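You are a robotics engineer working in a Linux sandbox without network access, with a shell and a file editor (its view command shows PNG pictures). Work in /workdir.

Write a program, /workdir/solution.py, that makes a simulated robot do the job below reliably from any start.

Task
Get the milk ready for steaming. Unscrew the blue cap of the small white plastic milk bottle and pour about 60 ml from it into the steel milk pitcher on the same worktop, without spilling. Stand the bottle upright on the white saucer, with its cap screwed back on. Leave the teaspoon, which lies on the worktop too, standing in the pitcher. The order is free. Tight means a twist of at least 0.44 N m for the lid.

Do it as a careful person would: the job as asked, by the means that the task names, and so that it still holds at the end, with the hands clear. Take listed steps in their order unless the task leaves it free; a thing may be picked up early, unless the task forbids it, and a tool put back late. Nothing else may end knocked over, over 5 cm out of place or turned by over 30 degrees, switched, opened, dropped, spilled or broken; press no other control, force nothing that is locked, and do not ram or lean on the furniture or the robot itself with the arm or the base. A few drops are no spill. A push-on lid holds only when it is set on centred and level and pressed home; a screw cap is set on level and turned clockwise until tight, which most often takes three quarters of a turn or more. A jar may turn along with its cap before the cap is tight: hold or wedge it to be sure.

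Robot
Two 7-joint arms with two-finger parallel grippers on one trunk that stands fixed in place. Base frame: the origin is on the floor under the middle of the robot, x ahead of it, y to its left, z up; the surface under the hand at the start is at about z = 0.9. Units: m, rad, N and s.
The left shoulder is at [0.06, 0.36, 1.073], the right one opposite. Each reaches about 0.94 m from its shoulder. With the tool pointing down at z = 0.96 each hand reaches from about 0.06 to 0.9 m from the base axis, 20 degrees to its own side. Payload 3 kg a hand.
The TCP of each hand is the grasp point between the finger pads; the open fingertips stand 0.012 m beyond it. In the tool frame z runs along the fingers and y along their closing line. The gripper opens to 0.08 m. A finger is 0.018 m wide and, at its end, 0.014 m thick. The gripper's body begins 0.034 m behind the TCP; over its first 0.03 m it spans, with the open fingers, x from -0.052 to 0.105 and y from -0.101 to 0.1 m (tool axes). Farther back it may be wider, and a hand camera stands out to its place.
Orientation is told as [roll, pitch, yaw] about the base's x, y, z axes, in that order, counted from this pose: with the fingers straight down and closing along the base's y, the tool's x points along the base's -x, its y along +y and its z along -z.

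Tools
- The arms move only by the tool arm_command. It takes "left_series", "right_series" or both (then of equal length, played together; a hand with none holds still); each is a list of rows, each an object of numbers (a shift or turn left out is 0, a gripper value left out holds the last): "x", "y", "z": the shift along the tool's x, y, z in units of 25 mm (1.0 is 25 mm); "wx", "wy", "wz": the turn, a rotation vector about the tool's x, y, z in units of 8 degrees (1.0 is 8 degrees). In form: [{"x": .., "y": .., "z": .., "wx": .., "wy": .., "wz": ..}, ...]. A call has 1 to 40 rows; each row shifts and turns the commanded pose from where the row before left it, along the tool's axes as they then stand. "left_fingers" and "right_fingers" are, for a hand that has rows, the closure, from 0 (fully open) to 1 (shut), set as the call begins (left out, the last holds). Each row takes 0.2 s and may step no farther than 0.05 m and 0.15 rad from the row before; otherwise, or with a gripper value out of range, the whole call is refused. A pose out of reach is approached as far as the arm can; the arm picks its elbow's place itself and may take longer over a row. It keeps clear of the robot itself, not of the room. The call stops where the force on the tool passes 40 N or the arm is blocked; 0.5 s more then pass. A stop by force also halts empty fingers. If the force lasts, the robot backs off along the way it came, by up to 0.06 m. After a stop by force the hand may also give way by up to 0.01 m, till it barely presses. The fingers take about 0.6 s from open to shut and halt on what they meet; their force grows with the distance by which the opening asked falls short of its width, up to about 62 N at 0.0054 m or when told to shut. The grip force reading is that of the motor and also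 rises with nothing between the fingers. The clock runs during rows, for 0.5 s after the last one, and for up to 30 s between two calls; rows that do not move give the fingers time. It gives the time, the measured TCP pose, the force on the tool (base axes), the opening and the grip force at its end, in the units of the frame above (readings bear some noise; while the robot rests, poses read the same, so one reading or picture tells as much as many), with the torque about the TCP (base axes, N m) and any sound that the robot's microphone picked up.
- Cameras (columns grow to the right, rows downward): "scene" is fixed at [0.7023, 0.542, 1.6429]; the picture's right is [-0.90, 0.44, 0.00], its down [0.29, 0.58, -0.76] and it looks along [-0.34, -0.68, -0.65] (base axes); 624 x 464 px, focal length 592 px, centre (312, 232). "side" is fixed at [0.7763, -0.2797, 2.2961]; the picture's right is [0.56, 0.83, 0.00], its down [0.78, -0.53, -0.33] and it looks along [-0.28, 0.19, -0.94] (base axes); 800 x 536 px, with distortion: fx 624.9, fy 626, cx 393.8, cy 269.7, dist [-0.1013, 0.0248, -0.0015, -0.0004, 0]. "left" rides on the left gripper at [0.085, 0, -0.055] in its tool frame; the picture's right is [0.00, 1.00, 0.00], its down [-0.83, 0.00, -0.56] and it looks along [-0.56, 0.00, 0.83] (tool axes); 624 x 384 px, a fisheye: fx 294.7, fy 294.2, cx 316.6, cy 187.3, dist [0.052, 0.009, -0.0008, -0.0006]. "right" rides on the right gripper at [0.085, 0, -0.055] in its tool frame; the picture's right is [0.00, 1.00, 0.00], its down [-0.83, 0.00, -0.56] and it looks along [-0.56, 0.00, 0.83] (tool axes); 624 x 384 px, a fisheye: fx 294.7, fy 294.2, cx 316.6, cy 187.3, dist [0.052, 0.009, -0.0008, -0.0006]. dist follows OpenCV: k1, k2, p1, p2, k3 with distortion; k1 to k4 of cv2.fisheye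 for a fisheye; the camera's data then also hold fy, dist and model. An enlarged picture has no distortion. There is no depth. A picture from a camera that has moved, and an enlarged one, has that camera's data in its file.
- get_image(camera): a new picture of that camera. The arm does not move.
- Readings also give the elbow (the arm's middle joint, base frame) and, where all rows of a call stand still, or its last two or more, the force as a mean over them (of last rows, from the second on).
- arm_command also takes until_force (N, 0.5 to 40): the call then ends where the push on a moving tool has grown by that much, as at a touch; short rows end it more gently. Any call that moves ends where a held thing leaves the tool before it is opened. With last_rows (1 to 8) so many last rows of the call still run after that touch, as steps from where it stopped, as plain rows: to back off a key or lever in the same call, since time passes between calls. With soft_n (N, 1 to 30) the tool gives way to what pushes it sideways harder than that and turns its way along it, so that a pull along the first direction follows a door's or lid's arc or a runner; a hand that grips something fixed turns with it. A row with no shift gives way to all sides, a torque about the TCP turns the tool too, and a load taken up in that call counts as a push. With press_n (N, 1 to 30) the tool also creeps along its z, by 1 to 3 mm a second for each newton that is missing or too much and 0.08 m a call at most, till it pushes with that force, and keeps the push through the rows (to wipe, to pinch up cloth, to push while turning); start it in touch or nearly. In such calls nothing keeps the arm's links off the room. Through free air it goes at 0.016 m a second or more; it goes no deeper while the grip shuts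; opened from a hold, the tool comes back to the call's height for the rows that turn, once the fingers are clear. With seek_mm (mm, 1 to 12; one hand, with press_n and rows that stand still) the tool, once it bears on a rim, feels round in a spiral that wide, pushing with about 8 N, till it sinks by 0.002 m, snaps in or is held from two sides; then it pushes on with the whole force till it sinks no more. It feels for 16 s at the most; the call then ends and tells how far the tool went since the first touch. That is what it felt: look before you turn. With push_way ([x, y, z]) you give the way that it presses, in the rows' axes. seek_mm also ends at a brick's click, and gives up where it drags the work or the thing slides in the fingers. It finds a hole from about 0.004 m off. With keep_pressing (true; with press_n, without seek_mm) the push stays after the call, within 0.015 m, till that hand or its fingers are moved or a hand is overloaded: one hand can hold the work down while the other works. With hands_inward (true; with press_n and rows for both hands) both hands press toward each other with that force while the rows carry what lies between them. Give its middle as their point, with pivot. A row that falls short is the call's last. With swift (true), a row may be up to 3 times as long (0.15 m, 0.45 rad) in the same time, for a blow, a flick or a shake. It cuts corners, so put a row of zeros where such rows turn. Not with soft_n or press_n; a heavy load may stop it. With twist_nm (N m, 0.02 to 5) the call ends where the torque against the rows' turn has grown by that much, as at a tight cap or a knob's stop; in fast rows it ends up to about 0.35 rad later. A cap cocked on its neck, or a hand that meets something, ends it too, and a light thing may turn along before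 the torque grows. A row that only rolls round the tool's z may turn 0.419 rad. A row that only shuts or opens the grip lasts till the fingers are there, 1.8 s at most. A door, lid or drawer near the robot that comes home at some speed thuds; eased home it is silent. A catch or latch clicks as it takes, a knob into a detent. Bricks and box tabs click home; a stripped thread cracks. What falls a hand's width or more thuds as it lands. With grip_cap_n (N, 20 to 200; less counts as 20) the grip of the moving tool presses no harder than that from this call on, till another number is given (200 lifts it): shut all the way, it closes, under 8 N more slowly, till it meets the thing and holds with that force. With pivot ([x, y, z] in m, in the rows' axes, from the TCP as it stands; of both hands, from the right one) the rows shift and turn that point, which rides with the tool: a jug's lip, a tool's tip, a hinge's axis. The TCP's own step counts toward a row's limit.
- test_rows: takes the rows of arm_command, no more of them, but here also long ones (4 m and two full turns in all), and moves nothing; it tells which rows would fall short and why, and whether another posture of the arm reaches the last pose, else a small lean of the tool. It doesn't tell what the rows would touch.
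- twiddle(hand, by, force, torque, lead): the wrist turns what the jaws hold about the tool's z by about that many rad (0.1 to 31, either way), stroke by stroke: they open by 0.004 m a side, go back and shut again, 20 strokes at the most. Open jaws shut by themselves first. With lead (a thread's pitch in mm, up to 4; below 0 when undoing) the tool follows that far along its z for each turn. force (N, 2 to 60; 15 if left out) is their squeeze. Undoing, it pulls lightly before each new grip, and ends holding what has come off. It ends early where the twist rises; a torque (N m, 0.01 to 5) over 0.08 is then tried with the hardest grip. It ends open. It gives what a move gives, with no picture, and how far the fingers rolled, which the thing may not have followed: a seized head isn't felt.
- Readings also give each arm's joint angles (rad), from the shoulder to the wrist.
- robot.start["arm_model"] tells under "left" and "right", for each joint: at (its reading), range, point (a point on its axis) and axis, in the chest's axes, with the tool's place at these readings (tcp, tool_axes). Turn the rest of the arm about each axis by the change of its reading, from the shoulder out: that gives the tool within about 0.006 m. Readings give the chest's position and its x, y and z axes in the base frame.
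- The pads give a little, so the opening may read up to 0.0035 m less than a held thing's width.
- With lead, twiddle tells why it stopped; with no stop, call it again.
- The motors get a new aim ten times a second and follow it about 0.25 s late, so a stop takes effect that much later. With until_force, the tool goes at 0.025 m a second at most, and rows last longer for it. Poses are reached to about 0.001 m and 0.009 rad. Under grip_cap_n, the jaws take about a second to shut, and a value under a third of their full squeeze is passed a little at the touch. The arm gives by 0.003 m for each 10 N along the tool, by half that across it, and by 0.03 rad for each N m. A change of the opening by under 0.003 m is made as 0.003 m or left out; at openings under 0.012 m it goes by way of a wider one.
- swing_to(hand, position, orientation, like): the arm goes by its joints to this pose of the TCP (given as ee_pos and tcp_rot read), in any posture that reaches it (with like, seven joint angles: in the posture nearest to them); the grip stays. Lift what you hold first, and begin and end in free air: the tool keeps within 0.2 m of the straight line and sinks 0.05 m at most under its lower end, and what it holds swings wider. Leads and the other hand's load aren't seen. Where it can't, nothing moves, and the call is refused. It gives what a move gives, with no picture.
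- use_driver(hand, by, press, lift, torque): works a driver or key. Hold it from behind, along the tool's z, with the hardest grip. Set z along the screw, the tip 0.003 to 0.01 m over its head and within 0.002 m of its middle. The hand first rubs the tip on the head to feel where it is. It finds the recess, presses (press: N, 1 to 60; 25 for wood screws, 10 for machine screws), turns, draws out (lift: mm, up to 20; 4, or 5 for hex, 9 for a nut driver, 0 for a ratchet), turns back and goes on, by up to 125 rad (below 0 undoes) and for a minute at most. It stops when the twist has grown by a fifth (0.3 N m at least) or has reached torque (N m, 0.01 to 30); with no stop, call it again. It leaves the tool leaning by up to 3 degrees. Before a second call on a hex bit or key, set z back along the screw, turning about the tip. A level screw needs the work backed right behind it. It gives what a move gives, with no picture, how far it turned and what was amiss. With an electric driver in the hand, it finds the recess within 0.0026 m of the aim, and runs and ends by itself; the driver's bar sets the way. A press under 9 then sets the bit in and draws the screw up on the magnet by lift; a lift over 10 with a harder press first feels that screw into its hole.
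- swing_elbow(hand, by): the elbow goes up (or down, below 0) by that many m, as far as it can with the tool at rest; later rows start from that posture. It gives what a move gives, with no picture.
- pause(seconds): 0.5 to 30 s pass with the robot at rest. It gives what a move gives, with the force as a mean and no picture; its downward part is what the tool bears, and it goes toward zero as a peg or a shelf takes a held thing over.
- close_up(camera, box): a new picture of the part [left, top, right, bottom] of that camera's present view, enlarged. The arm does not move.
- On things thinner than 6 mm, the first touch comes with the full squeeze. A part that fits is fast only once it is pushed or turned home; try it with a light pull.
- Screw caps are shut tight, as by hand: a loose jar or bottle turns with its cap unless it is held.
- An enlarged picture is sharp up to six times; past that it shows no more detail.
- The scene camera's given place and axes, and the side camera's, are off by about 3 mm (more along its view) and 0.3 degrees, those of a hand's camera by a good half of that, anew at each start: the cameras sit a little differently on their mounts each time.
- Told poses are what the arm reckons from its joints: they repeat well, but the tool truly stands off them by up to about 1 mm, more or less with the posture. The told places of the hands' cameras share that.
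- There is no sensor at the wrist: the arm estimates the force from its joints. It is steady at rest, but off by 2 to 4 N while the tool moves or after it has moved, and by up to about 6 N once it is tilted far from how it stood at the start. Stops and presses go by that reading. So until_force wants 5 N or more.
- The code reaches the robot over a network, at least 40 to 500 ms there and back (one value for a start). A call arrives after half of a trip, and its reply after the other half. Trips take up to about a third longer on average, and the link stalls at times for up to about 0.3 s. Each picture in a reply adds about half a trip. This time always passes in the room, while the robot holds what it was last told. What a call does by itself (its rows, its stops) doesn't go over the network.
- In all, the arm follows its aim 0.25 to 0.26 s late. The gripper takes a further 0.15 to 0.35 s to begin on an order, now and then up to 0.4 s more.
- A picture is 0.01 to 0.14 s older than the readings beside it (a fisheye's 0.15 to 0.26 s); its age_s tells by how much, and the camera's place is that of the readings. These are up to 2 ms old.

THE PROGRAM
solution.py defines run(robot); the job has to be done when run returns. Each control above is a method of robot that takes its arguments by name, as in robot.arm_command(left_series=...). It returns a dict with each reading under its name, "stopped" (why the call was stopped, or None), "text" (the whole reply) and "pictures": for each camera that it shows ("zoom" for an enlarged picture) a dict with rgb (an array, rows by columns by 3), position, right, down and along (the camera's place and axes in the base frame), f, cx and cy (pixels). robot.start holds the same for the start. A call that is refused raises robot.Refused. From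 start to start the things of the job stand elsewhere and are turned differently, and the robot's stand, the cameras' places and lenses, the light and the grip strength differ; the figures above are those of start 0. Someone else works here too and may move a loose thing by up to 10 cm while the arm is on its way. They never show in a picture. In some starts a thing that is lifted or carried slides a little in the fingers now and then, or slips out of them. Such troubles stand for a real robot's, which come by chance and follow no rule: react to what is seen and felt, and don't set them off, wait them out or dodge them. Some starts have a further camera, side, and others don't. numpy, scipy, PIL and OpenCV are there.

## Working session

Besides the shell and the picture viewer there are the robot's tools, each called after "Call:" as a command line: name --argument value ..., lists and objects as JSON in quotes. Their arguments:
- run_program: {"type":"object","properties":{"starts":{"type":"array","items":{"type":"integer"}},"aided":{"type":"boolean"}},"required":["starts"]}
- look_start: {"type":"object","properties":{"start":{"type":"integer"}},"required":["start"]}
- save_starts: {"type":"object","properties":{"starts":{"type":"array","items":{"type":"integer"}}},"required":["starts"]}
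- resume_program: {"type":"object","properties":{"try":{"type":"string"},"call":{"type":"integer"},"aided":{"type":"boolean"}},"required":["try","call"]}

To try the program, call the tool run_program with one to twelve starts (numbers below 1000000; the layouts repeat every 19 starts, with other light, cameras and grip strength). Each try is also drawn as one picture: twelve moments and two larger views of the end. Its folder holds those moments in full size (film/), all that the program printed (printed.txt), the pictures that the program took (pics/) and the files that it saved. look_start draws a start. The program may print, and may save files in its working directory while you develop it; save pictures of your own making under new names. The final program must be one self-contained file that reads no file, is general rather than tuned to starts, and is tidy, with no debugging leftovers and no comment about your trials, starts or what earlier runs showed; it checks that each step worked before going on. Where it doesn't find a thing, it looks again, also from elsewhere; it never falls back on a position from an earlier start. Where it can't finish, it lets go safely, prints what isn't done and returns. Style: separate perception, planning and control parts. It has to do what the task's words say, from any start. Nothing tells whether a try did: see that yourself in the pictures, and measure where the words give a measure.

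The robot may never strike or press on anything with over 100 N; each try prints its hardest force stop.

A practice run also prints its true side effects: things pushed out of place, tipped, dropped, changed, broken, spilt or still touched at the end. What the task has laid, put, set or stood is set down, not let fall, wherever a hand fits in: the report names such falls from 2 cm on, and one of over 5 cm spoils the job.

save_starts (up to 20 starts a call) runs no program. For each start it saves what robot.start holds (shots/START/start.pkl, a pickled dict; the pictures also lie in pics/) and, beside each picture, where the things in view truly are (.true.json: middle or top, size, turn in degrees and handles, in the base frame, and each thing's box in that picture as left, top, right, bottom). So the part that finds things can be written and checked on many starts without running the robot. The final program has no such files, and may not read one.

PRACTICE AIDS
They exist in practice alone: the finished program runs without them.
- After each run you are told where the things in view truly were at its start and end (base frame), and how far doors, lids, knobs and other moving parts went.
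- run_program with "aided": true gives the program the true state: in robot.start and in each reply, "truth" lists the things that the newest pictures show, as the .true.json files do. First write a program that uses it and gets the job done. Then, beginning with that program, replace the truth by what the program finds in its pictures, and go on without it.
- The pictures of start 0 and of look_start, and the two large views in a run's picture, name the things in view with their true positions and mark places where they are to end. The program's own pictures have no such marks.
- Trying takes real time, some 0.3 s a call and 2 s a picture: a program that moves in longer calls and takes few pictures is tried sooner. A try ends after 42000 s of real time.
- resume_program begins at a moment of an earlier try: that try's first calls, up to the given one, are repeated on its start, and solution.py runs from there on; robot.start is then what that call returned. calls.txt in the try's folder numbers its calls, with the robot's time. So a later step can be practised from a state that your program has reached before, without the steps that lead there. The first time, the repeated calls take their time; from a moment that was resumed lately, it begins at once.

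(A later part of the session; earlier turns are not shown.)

Call:
run_program --starts '[43,53,48,38,55,40]' --aided true

```text
start 43: the program ran to its end; ended at 609 s after 443 calls; force stops 0; side effects: none; picture: runs/014_start43/film.png
truly, at the start (base frame, m): milk bottle middle [0.443, -0.146, 0.976], turned 41.0 degrees; milk pitcher middle [0.418, 0.194, 0.948], turned -159.0 degrees; saucer middle [0.681, -0.13, 0.909], turned -16.0 degrees; teaspoon middle [0.606, 0.125, 0.907], turned 60.0 degrees; steam wand middle [0.521, 0.375, 1.104], turned to 42.0 degrees (shut 0.0, open 65.0); power button middle [0.545, 0.455, 1.164], slid to -0.0 (shut 0.0, open 0.002); espresso button middle [0.571, 0.467, 1.164], slid to -0.0 (shut 0.0, open 0.002); lid middle [0.443, -0.146, 1.048], turned 41.0 degrees; long coffee button middle [0.596, 0.479, 1.164], slid to -0.0 (shut 0.0, open 0.002); steam dial middle [0.587, 0.465, 1.123], turned to 0.0 degrees (shut 0.0, open -60.0); rinse button middle [0.621, 0.491, 1.164], slid to -0.0 (shut 0.0, open 0.002); chocolate syrup lid middle [0.338, -0.484, 1.104], turned to 163.0 degrees (shut 0.0, open 165.0); stemmed glass middle [0.405, -0.415, 0.981], turned 90.0 degrees; drip grid middle [0.606, 0.423, 0.932], turned 25.0 degrees; syrup cap middle [0.403, -0.619, 1.202], turned 130.0 degrees; drip tray middle [0.593, 0.451, 0.916], turned 25.0 degrees
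truly, at the end (base frame, m): milk bottle middle [0.443, -0.146, 0.976], turned 41.0 degrees; milk pitcher middle [0.418, 0.194, 0.948], turned -159.0 degrees; saucer middle [0.681, -0.13, 0.909], turned -16.0 degrees; teaspoon middle [0.57, 0.156, 0.907], turned 111.0 degrees; syrup cap middle [0.403, -0.619, 1.202], turned 130.0 degrees; steam wand middle [0.521, 0.375, 1.104], turned to 42.0 degrees (shut 0.0, open 65.0); chocolate syrup lid middle [0.338, -0.484, 1.104], turned to 163.0 degrees (shut 0.0, open 165.0); lid middle [0.443, -0.146, 1.048], turned 41.0 degrees; drip grid middle [0.606, 0.423, 0.932], turned 25.0 degrees; steam dial middle [0.587, 0.465, 1.123], turned to 0.0 degrees (shut 0.0, open -60.0); power button middle [0.545, 0.455, 1.164], slid to -0.0 (shut 0.0, open 0.002); espresso button middle [0.571, 0.467, 1.164], slid to -0.0 (shut 0.0, open 0.002); syrup bottle middle [0.403, -0.619, 1.054], turned 130.0 degrees; long coffee button middle [0.596, 0.479, 1.164], slid to -0.0 (shut 0.0, open 0.002); drip tray middle [0.593, 0.451, 0.916], turned 25.0 degrees; rinse button middle [0.621, 0.491, 1.164], slid to -0.0 (shut 0.0, open 0.002)
truly, parts that move: steam wand turns from 0 (shut) to 65 (open) degrees: 42 at the start, 42 to 42 on the way, 42 at the end; power button slides from 0 (shut) to 2 (open) mm: -0 at the start, -0 to -0 on the way, -0 at the end; espresso button slides from 0 (shut) to 2 (open) mm: -0 at the start, -0 to -0 on the way, -0 at the end; long coffee button slides from 0 (shut) to 2 (open) mm: -0 at the start, -0 to -0 on the way, -0 at the end; steam dial turns from 0 (shut) to -60 (open) degrees: 0 at the start, 0 to 0 on the way, 0 at the end; rinse button slides from 0 (shut) to 2 (open) mm: -0 at the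 start, -0 to -0 on the way, -0 at the end; chocolate syrup lid turns from 0 (shut) to 165 (open) degrees: 163 at the start, 163 to 163 on the way, 163 at the end

start 53: the program ran to its end; ended at 50 s after 23 calls; force stops 0; side effects: none; picture: runs/014_start53/film.png
truly, at the start (base frame, m): milk bottle middle [0.613, -0.058, 0.976], turned -8.0 degrees; milk pitcher middle [0.516, 0.104, 0.948], turned 52.0 degrees; saucer middle [0.74, -0.07, 0.909], turned -103.0 degrees; teaspoon middle [0.78, 0.141, 0.907], turned 167.0 degrees; steam wand middle [0.571, 0.375, 1.104], turned to 42.0 degrees (shut 0.0, open 65.0); power button middle [0.595, 0.456, 1.164], slid to -0.0 (shut 0.0, open 0.002); espresso button middle [0.621, 0.467, 1.164], slid to -0.0 (shut 0.0, open 0.002); steam dial middle [0.637, 0.465, 1.123], turned to 0.0 degrees (shut 0.0, open -60.0); long coffee button middle [0.646, 0.479, 1.164], slid to -0.0 (shut 0.0, open 0.002); lid middle [0.613, -0.058, 1.048], turned -8.0 degrees; rinse button middle [0.671, 0.491, 1.164], slid to -0.0 (shut 0.0, open 0.002); drip grid middle [0.656, 0.423, 0.932], turned 25.0 degrees; water tank middle [0.514, 0.555, 1.0], turned 25.0 degrees; chocolate syrup lid middle [0.388, -0.484, 1.104], turned to 163.0 degrees (shut 0.0, open 165.0); stemmed glass middle [0.455, -0.415, 0.981], turned 90.0 degrees; hopper lid middle [0.56, 0.656, 1.222], turned 25.0 degrees
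truly, at the end (base frame, m): milk bottle middle [0.613, -0.058, 0.976], turned -8.0 degrees; milk pitcher middle [0.516, 0.104, 0.948], turned 52.0 degrees; saucer middle [0.74, -0.07, 0.909], turned -103.0 degrees; teaspoon middle [0.78, 0.141, 0.907], turned 167.0 degrees; syrup cap middle [0.453, -0.619, 1.202], turned 130.0 degrees; lid middle [0.613, -0.058, 1.048], turned -8.0 degrees; chocolate syrup lid middle [0.388, -0.484, 1.104], turned to 163.0 degrees (shut 0.0, open 165.0); steam wand middle [0.571, 0.375, 1.104], turned to 42.0 degrees (shut 0.0, open 65.0); syrup bottle middle [0.453, -0.619, 1.054], turned 130.0 degrees; chocolate syrup bottle middle [0.407, -0.523, 1.003], turned 116.0 degrees; drip grid middle [0.656, 0.423, 0.932], turned 25.0 degrees; stemmed glass middle [0.455, -0.415, 0.981], turned 90.0 degrees; coffee bean bag middle [0.577, -0.715, 1.002]
truly, parts that move: steam wand turns from 0 (shut) to 65 (open) degrees: 42 at the start, 42 to 42 on the way, 42 at the end; power button slides from 0 (shut) to 2 (open) mm: -0 at the start, -0 to -0 on the way, -0 at the end; espresso button slides from 0 (shut) to 2 (open) mm: -0 at the start, -0 to -0 on the way, -0 at the end; steam dial turns from 0 (shut) to -60 (open) degrees: 0 at the start, 0 to 0 on the way, 0 at the end; long coffee button slides from 0 (shut) to 2 (open) mm: -0 at the start, -0 to -0 on the way, -0 at the end; rinse button slides from 0 (shut) to 2 (open) mm: -0 at the start, -0 to -0 on the way, -0 at the end; chocolate syrup lid turns from 0 (shut) to 165 (open) degrees: 163 at the start, 163 to 163 on the way, 163 at the end

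start 48: the program ran to its end; ended at 463 s after 225 calls; force stops 0; side effects: milk is still touched; picture: runs/014_start48/film.png
truly, at the start (base frame, m): milk bottle middle [0.421, -0.175, 0.976], turned 50.0 degrees; milk pitcher middle [0.352, 0.053, 0.948], turned 105.0 degrees; saucer middle [0.696, -0.012, 0.909], turned 88.0 degrees; teaspoon middle [0.573, 0.096, 0.907], turned 62.0 degrees; steam wand middle [0.521, 0.425, 1.104], turned to 42.0 degrees (shut 0.0, open 65.0); power button middle [0.545, 0.505, 1.164], slid to -0.0 (shut 0.0, open 0.002); syrup cap middle [0.403, -0.569, 1.202], turned 130.0 degrees; espresso button middle [0.571, 0.517, 1.164], slid to -0.0 (shut 0.0, open 0.002); chocolate syrup lid middle [0.338, -0.434, 1.104], turned to 163.0 degrees (shut 0.0, open 165.0); long coffee button middle [0.596, 0.529, 1.164], slid to -0.0 (shut 0.0, open 0.002); steam dial middle [0.587, 0.515, 1.123], turned to 0.0 degrees (shut 0.0, open -60.0); rinse button middle [0.622, 0.54, 1.164], slid to -0.0 (shut 0.0, open 0.002); lid middle [0.421, -0.175, 1.048], turned 50.0 degrees; stemmed glass middle [0.405, -0.365, 0.981], turned 90.0 degrees; chocolate syrup bottle middle [0.357, -0.473, 1.003], turned 116.0 degrees; drip grid middle [0.606, 0.473, 0.932], turned 25.0 degrees
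truly, at the end (base frame, m): milk bottle middle [0.52, 0.048, 1.164], turned 15.0 degrees; milk pitcher middle [0.352, 0.053, 0.948], turned 105.0 degrees; saucer middle [0.696, -0.012, 0.909], turned 88.0 degrees; teaspoon middle [0.573, 0.096, 0.907], turned 62.0 degrees; lid middle [0.52, 0.045, 1.236], turned 15.0 degrees; steam wand middle [0.521, 0.425, 1.104], turned to 42.0 degrees (shut 0.0, open 65.0)
truly, parts that move: steam wand turns from 0 (shut) to 65 (open) degrees: 42 at the start, 42 to 42 on the way, 42 at the end; power button slides from 0 (shut) to 2 (open) mm: -0 at the start, -0 to -0 on the way, -0 at the end; espresso button slides from 0 (shut) to 2 (open) mm: -0 at the start, -0 to -0 on the way, -0 at the end; chocolate syrup lid turns from 0 (shut) to 165 (open) degrees: 163 at the start, 163 to 163 on the way, 163 at the end; long coffee button slides from 0 (shut) to 2 (open) mm: -0 at the start, -0 to -0 on the way, -0 at the end; steam dial turns from 0 (shut) to -60 (open) degrees: 0 at the start, 0 to 0 on the way, 0 at the end; rinse button slides from 0 (shut) to 2 (open) mm: -0 at the start, -0 to -0 on the way, -0 at the end

start 38: the program ran to its end; ended at 149 s after 56 calls; force stops 0; side effects: milk is still touched; picture: runs/014_start38/film.png
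truly, at the start (base frame, m): milk bottle middle [0.46, -0.156, 0.976], turned -157.0 degrees; milk pitcher middle [0.346, -0.008, 0.948], turned -156.0 degrees; saucer middle [0.659, -0.163, 0.909], turned 23.0 degrees; teaspoon middle [0.736, -0.018, 0.907], turned -20.0 degrees; steam wand middle [0.471, 0.325, 1.104], turned to 42.0 degrees (shut 0.0, open 65.0); lid middle [0.46, -0.156, 1.048], turned -157.0 degrees; power button middle [0.495, 0.405, 1.164], slid to -0.0 (shut 0.0, open 0.002); espresso button middle [0.521, 0.417, 1.164], slid to -0.0 (shut 0.0, open 0.002); long coffee button middle [0.546, 0.429, 1.164], slid to -0.0 (shut 0.0, open 0.002); steam dial middle [0.537, 0.415, 1.123], turned to 0.0 degrees (shut 0.0, open -60.0); chocolate syrup lid middle [0.288, -0.534, 1.104], turned to 163.0 degrees (shut 0.0, open 165.0); rinse button middle [0.571, 0.441, 1.164], slid to -0.0 (shut 0.0, open 0.002); stemmed glass middle [0.355, -0.465, 0.981], turned 90.0 degrees; syrup cap middle [0.353, -0.669, 1.202], turned 130.0 degrees; shot glass middle [0.511, -0.509, 0.934], turned 20.0 degrees
truly, at the end (base frame, m): milk bottle middle [0.364, -0.037, 1.149], turned -133.0 degrees; milk pitcher middle [0.346, -0.008, 0.948], turned -156.0 degrees; saucer middle [0.659, -0.163, 0.909], turned 23.0 degrees; teaspoon middle [0.736, -0.018, 0.907], turned -20.0 degrees; steam wand middle [0.471, 0.325, 1.104], turned to 42.0 degrees (shut 0.0, open 65.0); lid middle [0.564, -0.165, 0.909], turned 58.0 degrees; power button middle [0.495, 0.405, 1.164], slid to -0.0 (shut 0.0, open 0.002); espresso button middle [0.521, 0.417, 1.164], slid to -0.0 (shut 0.0, open 0.002); long coffee button middle [0.546, 0.429, 1.164], slid to -0.0 (shut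 0.0, open 0.002); steam dial middle [0.537, 0.415, 1.123], turned to 0.0 degrees (shut 0.0, open -60.0); rinse button middle [0.571, 0.441, 1.164], slid to -0.0 (shut 0.0, open 0.002)
truly, parts that move: steam wand turns from 0 (shut) to 65 (open) degrees: 42 at the start, 42 to 42 on the way, 42 at the end; power button slides from 0 (shut) to 2 (open) mm: -0 at the start, -0 to -0 on the way, -0 at the end; espresso button slides from 0 (shut) to 2 (open) mm: -0 at the start, -0 to -0 on the way, -0 at the end; long coffee button slides from 0 (shut) to 2 (open) mm: -0 at the start, -0 to -0 on the way, -0 at the end; steam dial turns from 0 (shut) to -60 (open) degrees: 0 at the start, 0 to 0 on the way, 0 at the end; chocolate syrup lid turns from 0 (shut) to 165 (open) degrees: 163 at the start, 163 to 163 on the way, 163 at the end; rinse button slides from 0 (shut) to 2 (open) mm: -0 at the start, -0 to -0 on the way, -0 at the end
Not done: the left hand did not get where it was sent (stopped in row 17 (left hand): the held thing left the tool; the commanded pose is now the measured one)

start 55: the program ran to its end; ended at 129 s after 58 calls; force stops 0; side effects: milk is still touched; milk/cap is still touched; picture: runs/014_start55/film.png
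truly, at the start (base frame, m): milk bottle middle [0.518, -0.085, 0.976], turned -7.0 degrees; milk pitcher middle [0.65, 0.201, 0.948], turned -103.0 degrees; saucer middle [0.675, -0.167, 0.909], turned 140.0 degrees; teaspoon middle [0.563, 0.143, 0.907], turned 93.0 degrees; lid middle [0.518, -0.085, 1.048], turned -7.0 degrees; steam wand middle [0.521, 0.425, 1.104], turned to 42.0 degrees (shut 0.0, open 65.0); power button middle [0.545, 0.505, 1.164], slid to -0.0 (shut 0.0, open 0.002); espresso button middle [0.571, 0.517, 1.164], slid to -0.0 (shut 0.0, open 0.002); long coffee button middle [0.596, 0.529, 1.164], slid to -0.0 (shut 0.0, open 0.002); steam dial middle [0.587, 0.515, 1.123], turned to 0.0 degrees (shut 0.0, open -60.0); chocolate syrup lid middle [0.338, -0.434, 1.104], turned to 163.0 degrees (shut 0.0, open 165.0); rinse button middle [0.622, 0.54, 1.164], slid to -0.0 (shut 0.0, open 0.002); stemmed glass middle [0.405, -0.365, 0.981], turned 90.0 degrees; syrup cap middle [0.403, -0.569, 1.202], turned 130.0 degrees; shot glass middle [0.561, -0.409, 0.934], turned 20.0 degrees
truly, at the end (base frame, m): milk bottle middle [0.52, 0.052, 1.166], turned -45.0 degrees; milk pitcher middle [0.65, 0.201, 0.948], turned -103.0 degrees; saucer middle [0.675, -0.167, 0.909], turned 140.0 degrees; teaspoon middle [0.563, 0.143, 0.907], turned 93.0 degrees; lid middle [0.42, 0.34, 1.375], turned -154.0 degrees; power button middle [0.545, 0.505, 1.164], slid to -0.0 (shut 0.0, open 0.002); steam wand middle [0.521, 0.425, 1.104], turned to 42.0 degrees (shut 0.0, open 65.0); espresso button middle [0.571, 0.517, 1.164], slid to -0.0 (shut 0.0, open 0.002); long coffee button middle [0.596, 0.529, 1.164], slid to -0.0 (shut 0.0, open 0.002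); steam dial middle [0.587, 0.515, 1.123], turned to 0.0 degrees (shut 0.0, open -60.0); rinse button middle [0.622, 0.54, 1.164], slid to -0.0 (shut 0.0, open 0.002); hopper lid middle [0.51, 0.706, 1.222], turned 25.0 degrees
truly, parts that move: steam wand turns from 0 (shut) to 65 (open) degrees: 42 at the start, 42 to 42 on the way, 42 at the end; power button slides from 0 (shut) to 2 (open) mm: -0 at the start, -0 to -0 on the way, -0 at the end; espresso button slides from 0 (shut) to 2 (open) mm: -0 at the start, -0 to -0 on the way, -0 at the end; long coffee button slides from 0 (shut) to 2 (open) mm: -0 at the start, -0 to -0 on the way, -0 at the end; steam dial turns from 0 (shut) to -60 (open) degrees: 0 at the start, 0 to 0 on the way, 0 at the end; chocolate syrup lid turns from 0 (shut) to 165 (open) degrees: 163 at the start, 163 to 163 on the way, 163 at the end; rinse button slides from 0 (shut) to 2 (open) mm: -0 at the start, -0 to -0 on the way, -0 at the end
Not done: no clear way was found

start 40: the program ran to its end; ended at 76 s after 37 calls; force stops 0; side effects: none; picture: runs/014_start40/film.png
truly, at the start (base frame, m): milk bottle middle [0.404, -0.239, 0.976], turned 164.0 degrees; milk pitcher middle [0.447, 0.121, 0.948], turned -36.0 degrees; saucer middle [0.719, -0.112, 0.909], turned 5.0 degrees; teaspoon middle [0.568, 0.13, 0.907], turned -85.0 degrees; chocolate syrup lid middle [0.338, -0.484, 1.104], turned to 163.0 degrees (shut 0.0, open 165.0); lid middle [0.404, -0.239, 1.048], turned 164.0 degrees; syrup cap middle [0.403, -0.619, 1.202], turned 130.0 degrees; stemmed glass middle [0.405, -0.415, 0.981], turned 90.0 degrees; shot glass middle [0.561, -0.459, 0.934], turned 20.0 degrees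; steam wand middle [0.521, 0.375, 1.104], turned to 42.0 degrees (shut 0.0, open 65.0); shot glass middle [0.513, -0.53, 0.934], turned 130.0 degrees; chocolate syrup bottle middle [0.357, -0.523, 1.003], turned 116.0 degrees; syrup bottle middle [0.403, -0.619, 1.054], turned 130.0 degrees; power button middle [0.545, 0.455, 1.164], slid to -0.0 (shut 0.0, open 0.002); sprinkle dish middle [0.538, -0.612, 0.923], turned 90.0 degrees; espresso button middle [0.571, 0.467, 1.164], slid to -0.0 (shut 0.0, open 0.002)
truly, at the end (base frame, m): milk bottle middle [0.406, -0.237, 0.976], turned 165.0 degrees; milk pitcher middle [0.447, 0.121, 0.948], turned -36.0 degrees; saucer middle [0.719, -0.112, 0.909], turned 5.0 degrees; teaspoon middle [0.568, 0.13, 0.907], turned -85.0 degrees; lid middle [0.406, -0.237, 1.048], turned 165.0 degrees; syrup cap middle [0.403, -0.619, 1.202], turned 130.0 degrees; stemmed glass middle [0.405, -0.415, 0.981], turned 90.0 degrees; chocolate syrup lid middle [0.338, -0.484, 1.104], turned to 163.0 degrees (shut 0.0, open 165.0); chocolate syrup bottle middle [0.357, -0.523, 1.003], turned 116.0 degrees; shot glass middle [0.561, -0.459, 0.934], turned 20.0 degrees; syrup bottle middle [0.403, -0.619, 1.054], turned 130.0 degrees; shot glass middle [0.513, -0.53, 0.934], turned 130.0 degrees; coffee bean bag middle [0.527, -0.715, 1.002]
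truly, parts that move: chocolate syrup lid turns from 0 (shut) to 165 (open) degrees: 163 at the start, 163 to 163 on the way, 163 at the end; steam wand turns from 0 (shut) to 65 (open) degrees: 42 at the start, 42 to 42 on the way, 42 at the end; power button slides from 0 (shut) to 2 (open) mm: -0 at the start, -0 to -0 on the way, -0 at the end; espresso button slides from 0 (shut) to 2 (open) mm: -0 at the start, -0 to -0 on the way, -0 at the end; long coffee button slides from 0 (shut) to 2 (open) mm: -0 at the start, -0 to -0 on the way, -0 at the end; steam dial turns from 0 (shut) to -60 (open) degrees: 0 at the start, 0 to 0 on the way, 0 at the end; rinse button slides from 0 (shut) to 2 (open) mm: -0 at the start, -0 to -0 on the way, -0 at the end
Not done: the left hand did not get where it was sent (stopped in row 4 (left hand): the held thing left the tool; the commanded pose is now the measured one)
```

```bash
cd /workdir; ls; ls dev runs | head -100; grep ">>>" runs/014_start43/log.txt; echo; grep ">>>" runs/014_start48/log.txt; wc -l dev/s_*.py dev/wrap.py dev/x*.py
```

```text
dev
pics
runs
shots
solution.py
start0
dev:
bak1
build.sh
common.py
e1.py
e2.py
e2r.py
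e3b.py
e3r.py
e4r.py
e5r.py
f1.py
f2.py
f3.py
f4.py
f5.py
geo.py
k1.py
k2.py
kin0.py
lg.sh
lib0.py
mont.py
mp.py
out
s_a.py
s_b.py
s_c.py
s_d.py
s_e.py
s_f.py
sv.py
t0.py
t1.py
t10.py
t11.py
t12.py
t13.py
t14.py
t15.py
t16.py
t17.py
t18.py
t19.py
t2.py
t3.py
t4.py
t5.py
t6.py
t7.py
t8.py
t9.py
v1.py
v2.py
v3.py
v4.py
vol.py
wrap.py
x1.py
x2.py

runs:
002_start0
003_start12
003_start13
004_start0
005_start0
006_start1
006_start11
006_start16
006_start17
006_start18
006_start2
006_start4
006_start6
006_start7
006_start8
007_start1
007_start4
007_start7
007_start8
008_start20
008_start23
008_start26
008_start27
008_start30
009_start38
009_start40
009_start41
009_start43
009_start47
009_start48
009_start50
009_start51
009_start52
009_start53
009_start54
009_start55
010_start55
011_start47
   >>> 15 60 -35 was 0 gap 0.0068 0.0068 54.9 tilt 6 6 0.916
   >>> -15 60 -42 was 5 gap 0.0016 0.0016 55.1 tilt 92 92 0.921
   >>> 15 20 -28 was 18 gap 0.0064 0.0064 25.3 tilt 11 11 0.917
   >>> -15 20 -35 was 13 gap 0.0064 0.0064 36.4 tilt 15 15 0.916
   >>> 15 pos -42 was 18 gap 0.0064 0.0064 42.2 tilt 11 11 0.917
   >>> -15 pos -28 was 18 gap 0.0036 0.0036 0.0 tilt 85 18 0.907
   >>> 15 pre -35 was 0 gap 0.002 0.002 23.1 tilt 87 87 0.92
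   >>> -15 pre -42 was 18 gap 0.002 0.002 23.5 tilt 92 92 0.924
   >>> 30 60 -28 was 13 gap 0.0016 0.0016 55.5 tilt 87 87 0.919
   >>> -30 60 -35 was 18 gap 0.0012 0.0012 55.0 tilt 91 91 0.923
   >>> 30 20 -42 was 13 gap 0.0016 0.0016 24.1 tilt 87 87 0.92
   >>> -30 20 -28 was 18 gap 0.0016 0.0016 23.9 tilt 92 92 0.92
   >>> 30 pos -35 was 0 gap 0.0032 0.0032 0.2 tilt 3 3 0.907
   >>> -30 pos -42 was 3 gap 0.004 0.004 0.0 tilt 72 73 0.915
   >>> 30 pre -28 was 18 gap 0.0016 0.0016 23.9 tilt 92 92 0.918
   >>> -30 pre -35 was 13 gap 0.0072 0.0072 22.7 tilt 5 5 0.917
   >>> 0 60 -42 was 5 gap 0.0068 0.0068 55.2 tilt 4 4 0.917
   >>> 0 60 -28 was 5 gap 0.0064 0.0064 55.4 tilt 4 4 0.917
   >>> 0 20 -35 was 5 gap 0.0064 0.0064 42.4 tilt 5 5 0.917
   >>> 0 20 -42 was 5 gap 0.0072 0.0072 25.3 tilt 0 0 0.916
   >>> 0 pos -28 was 0 gap 0.0064 0.0064 45.4 tilt 1 1 0.916
   >>> 0 pos -35 was 0 gap 0.0068 0.0068 46.6 tilt 0 0 0.917
   >>> 0 pre -42 was 0 gap 0.0072 0.0072 23.9 tilt 0 0 0.916
   >>> 0 pre -28 was 0 gap 0.0068 0.0068 21.1 tilt 1 1 0.917

   >>> 60 0.009 0.0414 0.0525 Fy -0.5 off -1.0
   >>> 60 0.004 0.0405 0.0514 Fy -0.8 off 0.9
   >>> 38 0.009 0.0414 0.0523 Fy 0.3 off 1.8
   >>> 38 0.004 0.0407 0.0519 Fy 0.2 off 1.5
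   >>> 60 0.007 0.0416 0.0514 Fy -0.2 off 0.1
   >>> 60 0.009 0.0414 0.0525 Fy 1.2 off -0.3
   >>> 60 0.004 0.0407 0.0517 Fy 0.5 off 2.6
   >>> 38 0.009 0.0412 0.0521 Fy -0.5 off -1.0
   >>> 38 0.004 0.0405 0.0517 Fy 0.2 off -2.4
   >>> 60 0.007 0.0412 0.0521 Fy 0.6 off 1.6
   >>> 60 0.009 0.0409 0.0519 Fy 0.5 off 1.1
   >>> 60 0.004 0.0405 0.0517 Fy -0.1 off -0.1
   >>> 38 0.009 0.0416 0.0514 Fy -0.6 off -1.9
   >>> 38 0.004 0.0403 0.0525 Fy 0.2 off 0.4
   >>> 60 0.007 0.0416 0.0517 Fy -0.6 off 1.0
   >>> 60 0.009 0.0416 0.0514 Fy -0.0 off 0.2
   >>> 60 0.004 0.0401 0.0521 Fy -1.3 off 2.8
   >>> 38 0.009 0.0412 0.0521 Fy -1.2 off 0.3
   >>> 38 0.004 0.0403 0.0523 Fy -0.5 off 0.8
   >>> 60 0.007 0.0412 0.0523 Fy -1.0 off 0.8
   >>> 60 0.009 0.0409 0.0519 Fy -0.1 off 1.4
   >>> 60 0.004 0.0405 0.0517 Fy 1.0 off -0.1
   >>> 38 0.009 0.0416 0.0514 Fy 0.0 off -0.9
   >>> 38 0.004 0.0407 0.0519 Fy -0.4 off -0.4
   >>> 60 0.007 0.0412 0.0523 Fy -0.5 off 0.7
   >>> 60 0.009 0.0407 0.0519 Fy -1.3 off -0.8
   >>> 60 0.004 0.0405 0.0514 Fy -0.8 off -0.2
   >>> 38 0.009 0.0416 0.0517 Fy 0.0 off 0.3
   >>> 38 0.004 0.0409 0.0519 Fy -0.4 off -0.4
   >>> 60 0.007 0.0412 0.0521 Fy -0.4 off -0.5
   >>> 60 0.009 0.0414 0.0525 Fy 1.2 off 3.5
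   >>> 60 0.004 0.0407 0.0517 Fy 0.7 off 2.0
   >>> 38 0.009 0.0414 0.0525 Fy -0.7 off -1.0
   >>> 38 0.004 0.0405 0.0525 Fy 0.5 off 0.1
   >>> 60 0.007 0.0414 0.0523 Fy 1.5 off 1.0
   >>> 60 0.009 0.0414 0.0523 Fy -0.9 off -2.0
   >>> 60 0.004 0.0403 0.0525 Fy 0.0 off 0.3
   >>> 38 0.009 0.0416 0.0517 Fy 0.5 off 0.9
   >>> 38 0.004 0.0409 0.0519 Fy 0.7 off 1.4
   >>> 60 0.007 0.0412 0.0521 Fy -0.4 off 0.1
   >>> 60 0.009 0.0416 0.0514 Fy 0.7 off 0.6
   >>> 60 0.004 0.0401 0.0521 Fy -0.3 off -2.3
   >>> 38 0.009 0.0416 0.0514 Fy 1.2 off -0.1
   >>> 38 0.004 0.0407 0.0517 Fy 0.3 off 0.5
   >>> 60 0.007 0.0416 0.0514 Fy 1.1 off 1.4
  114 dev/s_a.py
  175 dev/s_b.py
  252 dev/s_c.py
  379 dev/s_d.py
  134 dev/s_e.py
  385 dev/s_f.py
   88 dev/wrap.py
   17 dev/x1.py
   40 dev/x2.py
 1584 total
```

```bash
cd /workdir/dev; cat s_a.py s_b.py
```

```text
"""Get the milk ready for steaming.

The left hand lifts the bottle by its cap and the right hand takes its body. The left hand unscrews
the cap and watches the level in the pitcher while the right hand pours. The cap is screwed on again,
the bottle is stood on the saucer and the teaspoon is stood in the pitcher.

Parts: geometry, perception (pictures to places), planning (places to poses), control (poses to
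motion) and the job, which strings them together. Units are m, rad, N and ml, in the base frame.
"""
import itertools

import cv2
import numpy as np
from scipy.optimize import least_squares
from scipy.spatial.distance import cdist
from scipy.spatial.transform import Rotation

# ======================================================================================= geometry

X, Y, Z = np.eye(3)
DOWN = np.diag([-1.0, 1.0, -1.0])
HANDS = ('left', 'right')
TABLE = 0.9
CAMERA = np.array([0.085, 0, -0.055])


def unit(vector):
    return vector / np.linalg.norm(vector)


def level(angle):
    """The horizontal unit vector (or vectors) at this bearing."""
    return np.stack([np.cos(angle), np.sin(angle), np.zeros_like(angle, dtype=float)], -1)


def bearing(vector):
    return np.arctan2(vector[1], vector[0])


def wrap(angle):
    return (angle + np.pi) % (2 * np.pi) - np.pi


def turn(axis, angle):
    return Rotation.from_rotvec(np.asarray(axis, float) * angle).as_matrix()


def at_height(point, z):
    return np.array([point[0], point[1], z])


def apart(first, second):
    """The distance between two points as seen from above."""
    return np.hypot(first[0] - second[0], first[1] - second[1])


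def pose_at(position, heading=0.0, pitch=0.0, roll=0.0):
    """A tool pose as six numbers that can be blended: position, heading and tilt.

    With no tilt the fingers point down and the camera looks along the heading; pitch swings the
    fingers that way too."""
    return np.r_[position, heading, roll, -pitch]


def axes_of(pose):
    return turn(Z, pose[3]) @ turn([pose[4], pose[5], 0], 1.0) @ DOWN


def pose_of(position, axes, heading_near):
    _, _, z, w = Rotation.from_matrix(axes @ DOWN).as_quat()
    heading = heading_near + wrap(2 * np.arctan2(z, w) - heading_near)
    return np.r_[position, heading, Rotation.from_matrix(turn(Z, -heading) @ axes @ DOWN).as_rotvec()[:2]]


def shifted(pose, shift):
    return pose + np.r_[shift, 0, 0, 0]


def to_base(pose, local):
    return pose[:3] + local @ axes_of(pose).T


def to_tool(pose, point):
    return (point - pose[:3]) @ axes_of(pose)


def steps_between(first, second, stride, swing):
    change = second - first
    angle = abs(change[3]) + np.linalg.norm(change[4:])
    return max(1, int(np.ceil(max(np.linalg.norm(change[:3]) / stride, angle / swing))))


def balls_at(pose, balls):
    """Balls (x, y, z, radius) that ride with the tool, in the base frame."""
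    return np.c_[to_base(pose, balls[:, :3]), balls[:, 3]]


def other(hand):
    return HANDS[hand == 'left']


def finger_balls(gap):
    return np.array([(0, side * (gap / 2 + out), z, radius) for side in (1, -1)
                     for out, z, radius in ((0.007, 0.004, 0.011), (0.009, -0.008, 0.012),
                                            (0.016, -0.02, 0.012), (0.02, -0.031, 0.012))])


HAND_BALLS = np.array(
    [(0, y, -0.056, 0.025) for y in np.linspace(-0.08, 0.08, 7)]
    + [(0, y, -0.088, 0.033) for y in np.linspace(-0.072, 0.072, 5)]
    + [(-0.035, 0, -0.07, 0.026), (0.055, 0, -0.09, 0.015), (0.092, 0, -0.066, 0.026),
       (0, 0.06, -0.125, 0.04), (0, -0.06, -0.125, 0.04), (0, 0, -0.14, 0.05), (0, 0, -0.2, 0.055)])


# ===================================================================================== perception

def blur(image, sigma):
    return cv2.GaussianBlur(image, (0, 0), sigma)


class View:
    """A picture with its camera's place and lens. `trim` corrects the camera's mounting."""

    def __init__(self, picture, camera, trim):
        self.picture, self.camera = picture, camera
        self.mount(trim)
        rgb = picture['rgb'].astype(np.float32)
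        self.grey = np.log(rgb.mean(2) + 10)
        self.blue = (rgb[..., 2] - rgb[..., 0]) / (rgb[..., 2] + rgb[..., 0] + 20)
        self.free = np.zeros(self.grey.shape, np.uint8)
        self.free[2:-2, 2:-2] = 1

    def mount(self, trim):
        axes = np.array([self.picture[key] for key in ('right', 'down', 'along')], float).T
        self.position = np.asarray(self.picture['position'], float) + axes @ trim[:3]
        self.axes = axes @ turn(trim[3:], 1.0)

    def hide(self, balls):
        """Leaves out the parts of the picture that these balls (x, y, z, radius) cover."""
        for ball in balls:
            way = ball[:3] - self.position
            reach = np.linalg.norm(way)
            if reach > 1.1 * ball[3] and way @ self.axes[:, 2] > ball[3] * (self.picture.get('model') != 'fisheye'):
                across = unit(np.cross(way, self.axes[:, 2] + 0.01 * self.axes[:, 0]))
                circle = level(np.arange(0, 2 * np.pi, 0.3))[:, :2] @ [across, np.cross(way / reach, across)]
                edge = self.project(ball[:3] + circle * ball[3] / np.sqrt(1 - (ball[3] / reach) ** 2))
                cv2.fillPoly(self.free, [np.clip(edge, -1e4, 1e4).astype(np.int32)], 0)
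        return self

    def project(self, points):
        lens = self.picture
        x, y, z = np.moveaxis((points - self.position) @ self.axes, -1, 0)
        if lens.get('model') == 'fisheye':
            radius = np.hypot(x, y)
            angle = np.arctan2(radius, z)
            scale = angle * np.polyval([*lens['dist'][::-1], 1.0], angle ** 2) / np.maximum(radius, 1e-9)
        else:
            scale = 1 / np.maximum(z, 1e-6)
        return np.stack([lens['cx'] + lens['f'] * x * scale,
                         lens['cy'] + lens.get('fy', lens['f']) * y * scale], -1)

    def sample(self, image, points):
        """The image's values at a 2-D array of points, and which of these are in sight."""
        pixels = np.clip(self.project(points), -1e4, 1e4).astype(np.float32)
        values = cv2.remap(image, pixels, None, cv2.INTER_LINEAR, borderMode=cv2.BORDER_REPLICATE)
        return values, cv2.remap(self.free, pixels, None, cv2.INTER_NEAREST) > 0

    def pixel_size(self, point):
        return np.linalg.norm(point - self.position) / self.picture['f']


class Grid:
    """A horizontal raster with rows along x and columns along y."""

    def __init__(self, low, high, step):
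        self.low, self.step = np.array(low[:2], float), step
        self.xy = np.stack(np.meshgrid(*[np.arange(a, b, step) for a, b in zip(low[:2], high)],
                                       indexing='ij'), -1)
        self.shape = self.xy.shape[:2]

    def points(self, z):
        return np.dstack([self.xy, np.full(self.shape, z)])

    def cells(self, points):
        index = np.rint((points[..., :2] - self.low) / self.step).astype(int)
        return tuple(np.moveaxis(np.clip(index, 0, np.array(self.shape) - 1), -1, 0))


WORKTOP = Grid((0.2, -0.7), (1.1, 0.6), 0.0015)


def grain(view):
    """The worktop's speckle as this view would show it from straight above, at unit contrast."""
    flat, inside = view.sample(view.grey, WORKTOP.points(TABLE))
    band = blur(flat, 1.2) - blur(flat, 4)
    return band / np.sqrt(blur(band * band, 4) + 1e-4) * cv2.erode(inside.astype(np.uint8), np.ones((7, 7)))


def match_grain(first, second, half=14, reach=7):
    """Pairs of raster cells at which two grain images show the same patch."""
    pairs = []
    edge = half + reach
    for row, col in itertools.product(*[range(edge, size - edge, 3 * half) for size in first.shape]):
        patch = first[row - half:row + half + 1, col - half:col + half + 1]
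        window = second[row - edge:row + edge + 1, col - edge:col + edge + 1]
        if not (patch.all() and window.all()):
            continue
        score = cv2.matchTemplate(window, patch, cv2.TM_CCOEFF_NORMED)
        i, j = np.unravel_index(score.argmax(), score.shape)
        if score[i, j] > 0.6 and 0 < i < 2 * reach and 0 < j < 2 * reach:
            shift = [i + vertex(*score[i - 1:i + 2, j]), j + vertex(*score[i, j - 1:j + 2])]
            pairs.append([(row, col), np.add((row, col), shift) - reach])
    return np.reshape(pairs, (-1, 2, 2))


def vertex(before, peak, after):
    """Where, from -0.5 to 0.5, the parabola through three samples peaks."""
    return np.clip(0.5 * (after - before) / np.maximum(2 * peak - before - after, 1e-9), -0.5, 0.5)


def calibrate(views):
    """The mounting error of each hand camera, from patches of the worktop seen in several views."""
    grains = [grain(view) for view in views]
    owners, spots = [], []
    for i, j in itertools.combinations(range(len(views)), 2):
        pairs = match_grain(grains[i], grains[j])
        owners += [(i, j)] * len(pairs)
        spots += list(WORKTOP.low + pairs * WORKTOP.step)
    if len(spots) < 50:
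        return {hand: np.zeros(6) for hand in HANDS}
    owners = np.array(owners)
    spots = np.dstack([spots, np.full(owners.shape, TABLE)])
    spread = np.r_[np.tile([0.002] * 3 + [0.003] * 3, 2), np.tile([0.0003] * 3 + [0.0005] * 3, len(views))]
    rays = spots - np.array([view.position for view in views])[owners]

    def misfit(scaled):
        errors = (scaled * spread).reshape(-1, 6)
        origins, turns = [], []
        for view, own in zip(views, errors[2:]):
            trim = errors[HANDS.index(view.camera)] + own
            origins.append(view.position + view.axes @ trim[:3])
            turns.append(view.axes @ trim[3:])
        origin, ray = np.array(origins)[owners], rays + np.cross(np.array(turns)[owners], rays)
        hit = origin[..., :2] + ray[..., :2] * (TABLE - origin[..., 2:]) / ray[..., 2:]
        gap = (hit[:, 0] - hit[:, 1]).ravel() / 0.0005
        return np.r_[gap / (1 + gap ** 2) ** 0.25, scaled]

    errors = least_squares(misfit, np.zeros(len(spread))).x * spread
    return dict(zip(HANDS, errors[:12].reshape(2, 6)))


def disc(radius):
    size = 2 * int(radius / WORKTOP.step) + 1
    return cv2.getStructuringElement(cv2.MORPH_ELLIPSE, (size, size))


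def bare_worktop(views):
    """The cells of the worktop at which two views from well apart show the same speckle."""
    grains = [grain(view) for view in views]
    power = [blur(image * image, 6) + 0.1 for image in grains]
    agreement = np.zeros(WORKTOP.shape, np.float32)
    for i, j in itertools.combinations(range(len(views)), 2):
        if np.linalg.norm(views[i].position - views[j].position) > 0.1:
            agreement = np.maximum(agreement, blur(grains[i] * grains[j], 6) / np.sqrt(power[i] * power[j]))
    return agreement > 0.55


def worktop_span(bare):
    """The x of the worktop's front and back edge."""
    central = np.abs(WORKTOP.xy[0, :, 1]) < 0.25
    breaks = np.flatnonzero(np.r_[True, bare[1:-1, central].mean(1) < 0.4, True])
    longest = np.diff(breaks).argmax()
    return WORKTOP.xy[breaks[longest:longest + 2], 0, 0]


def map_worktop(bare, places):
    """Two maps of distances, the given places left aside: to anything that isn't bare worktop, and
    to the clutter at its sides."""
    taken = cv2.morphologyEx(1 - bare.astype(np.uint8), cv2.MORPH_CLOSE, disc(0.018))
    taken = cv2.morphologyEx(taken, cv2.MORPH_OPEN, disc(0.013))
    for place in places:
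        taken[np.linalg.norm(WORKTOP.xy - place[:2], axis=-1) < 0.07] = 0
    front, back = worktop_span(bare)
    x = WORKTOP.xy[..., 0]
    taken[x < front] = 1
    _, labels = cv2.connectedComponents(taken * ((x > front + 0.025) & (x < back - 0.025)))
    clutter = np.isin(labels, labels[:, [0, -1]]) & (labels > 0)
    return [cv2.distanceTransform(1 - mask.astype(np.uint8), cv2.DIST_L2, 5) * WORKTOP.step
            for mask in (taken, clutter)]
```

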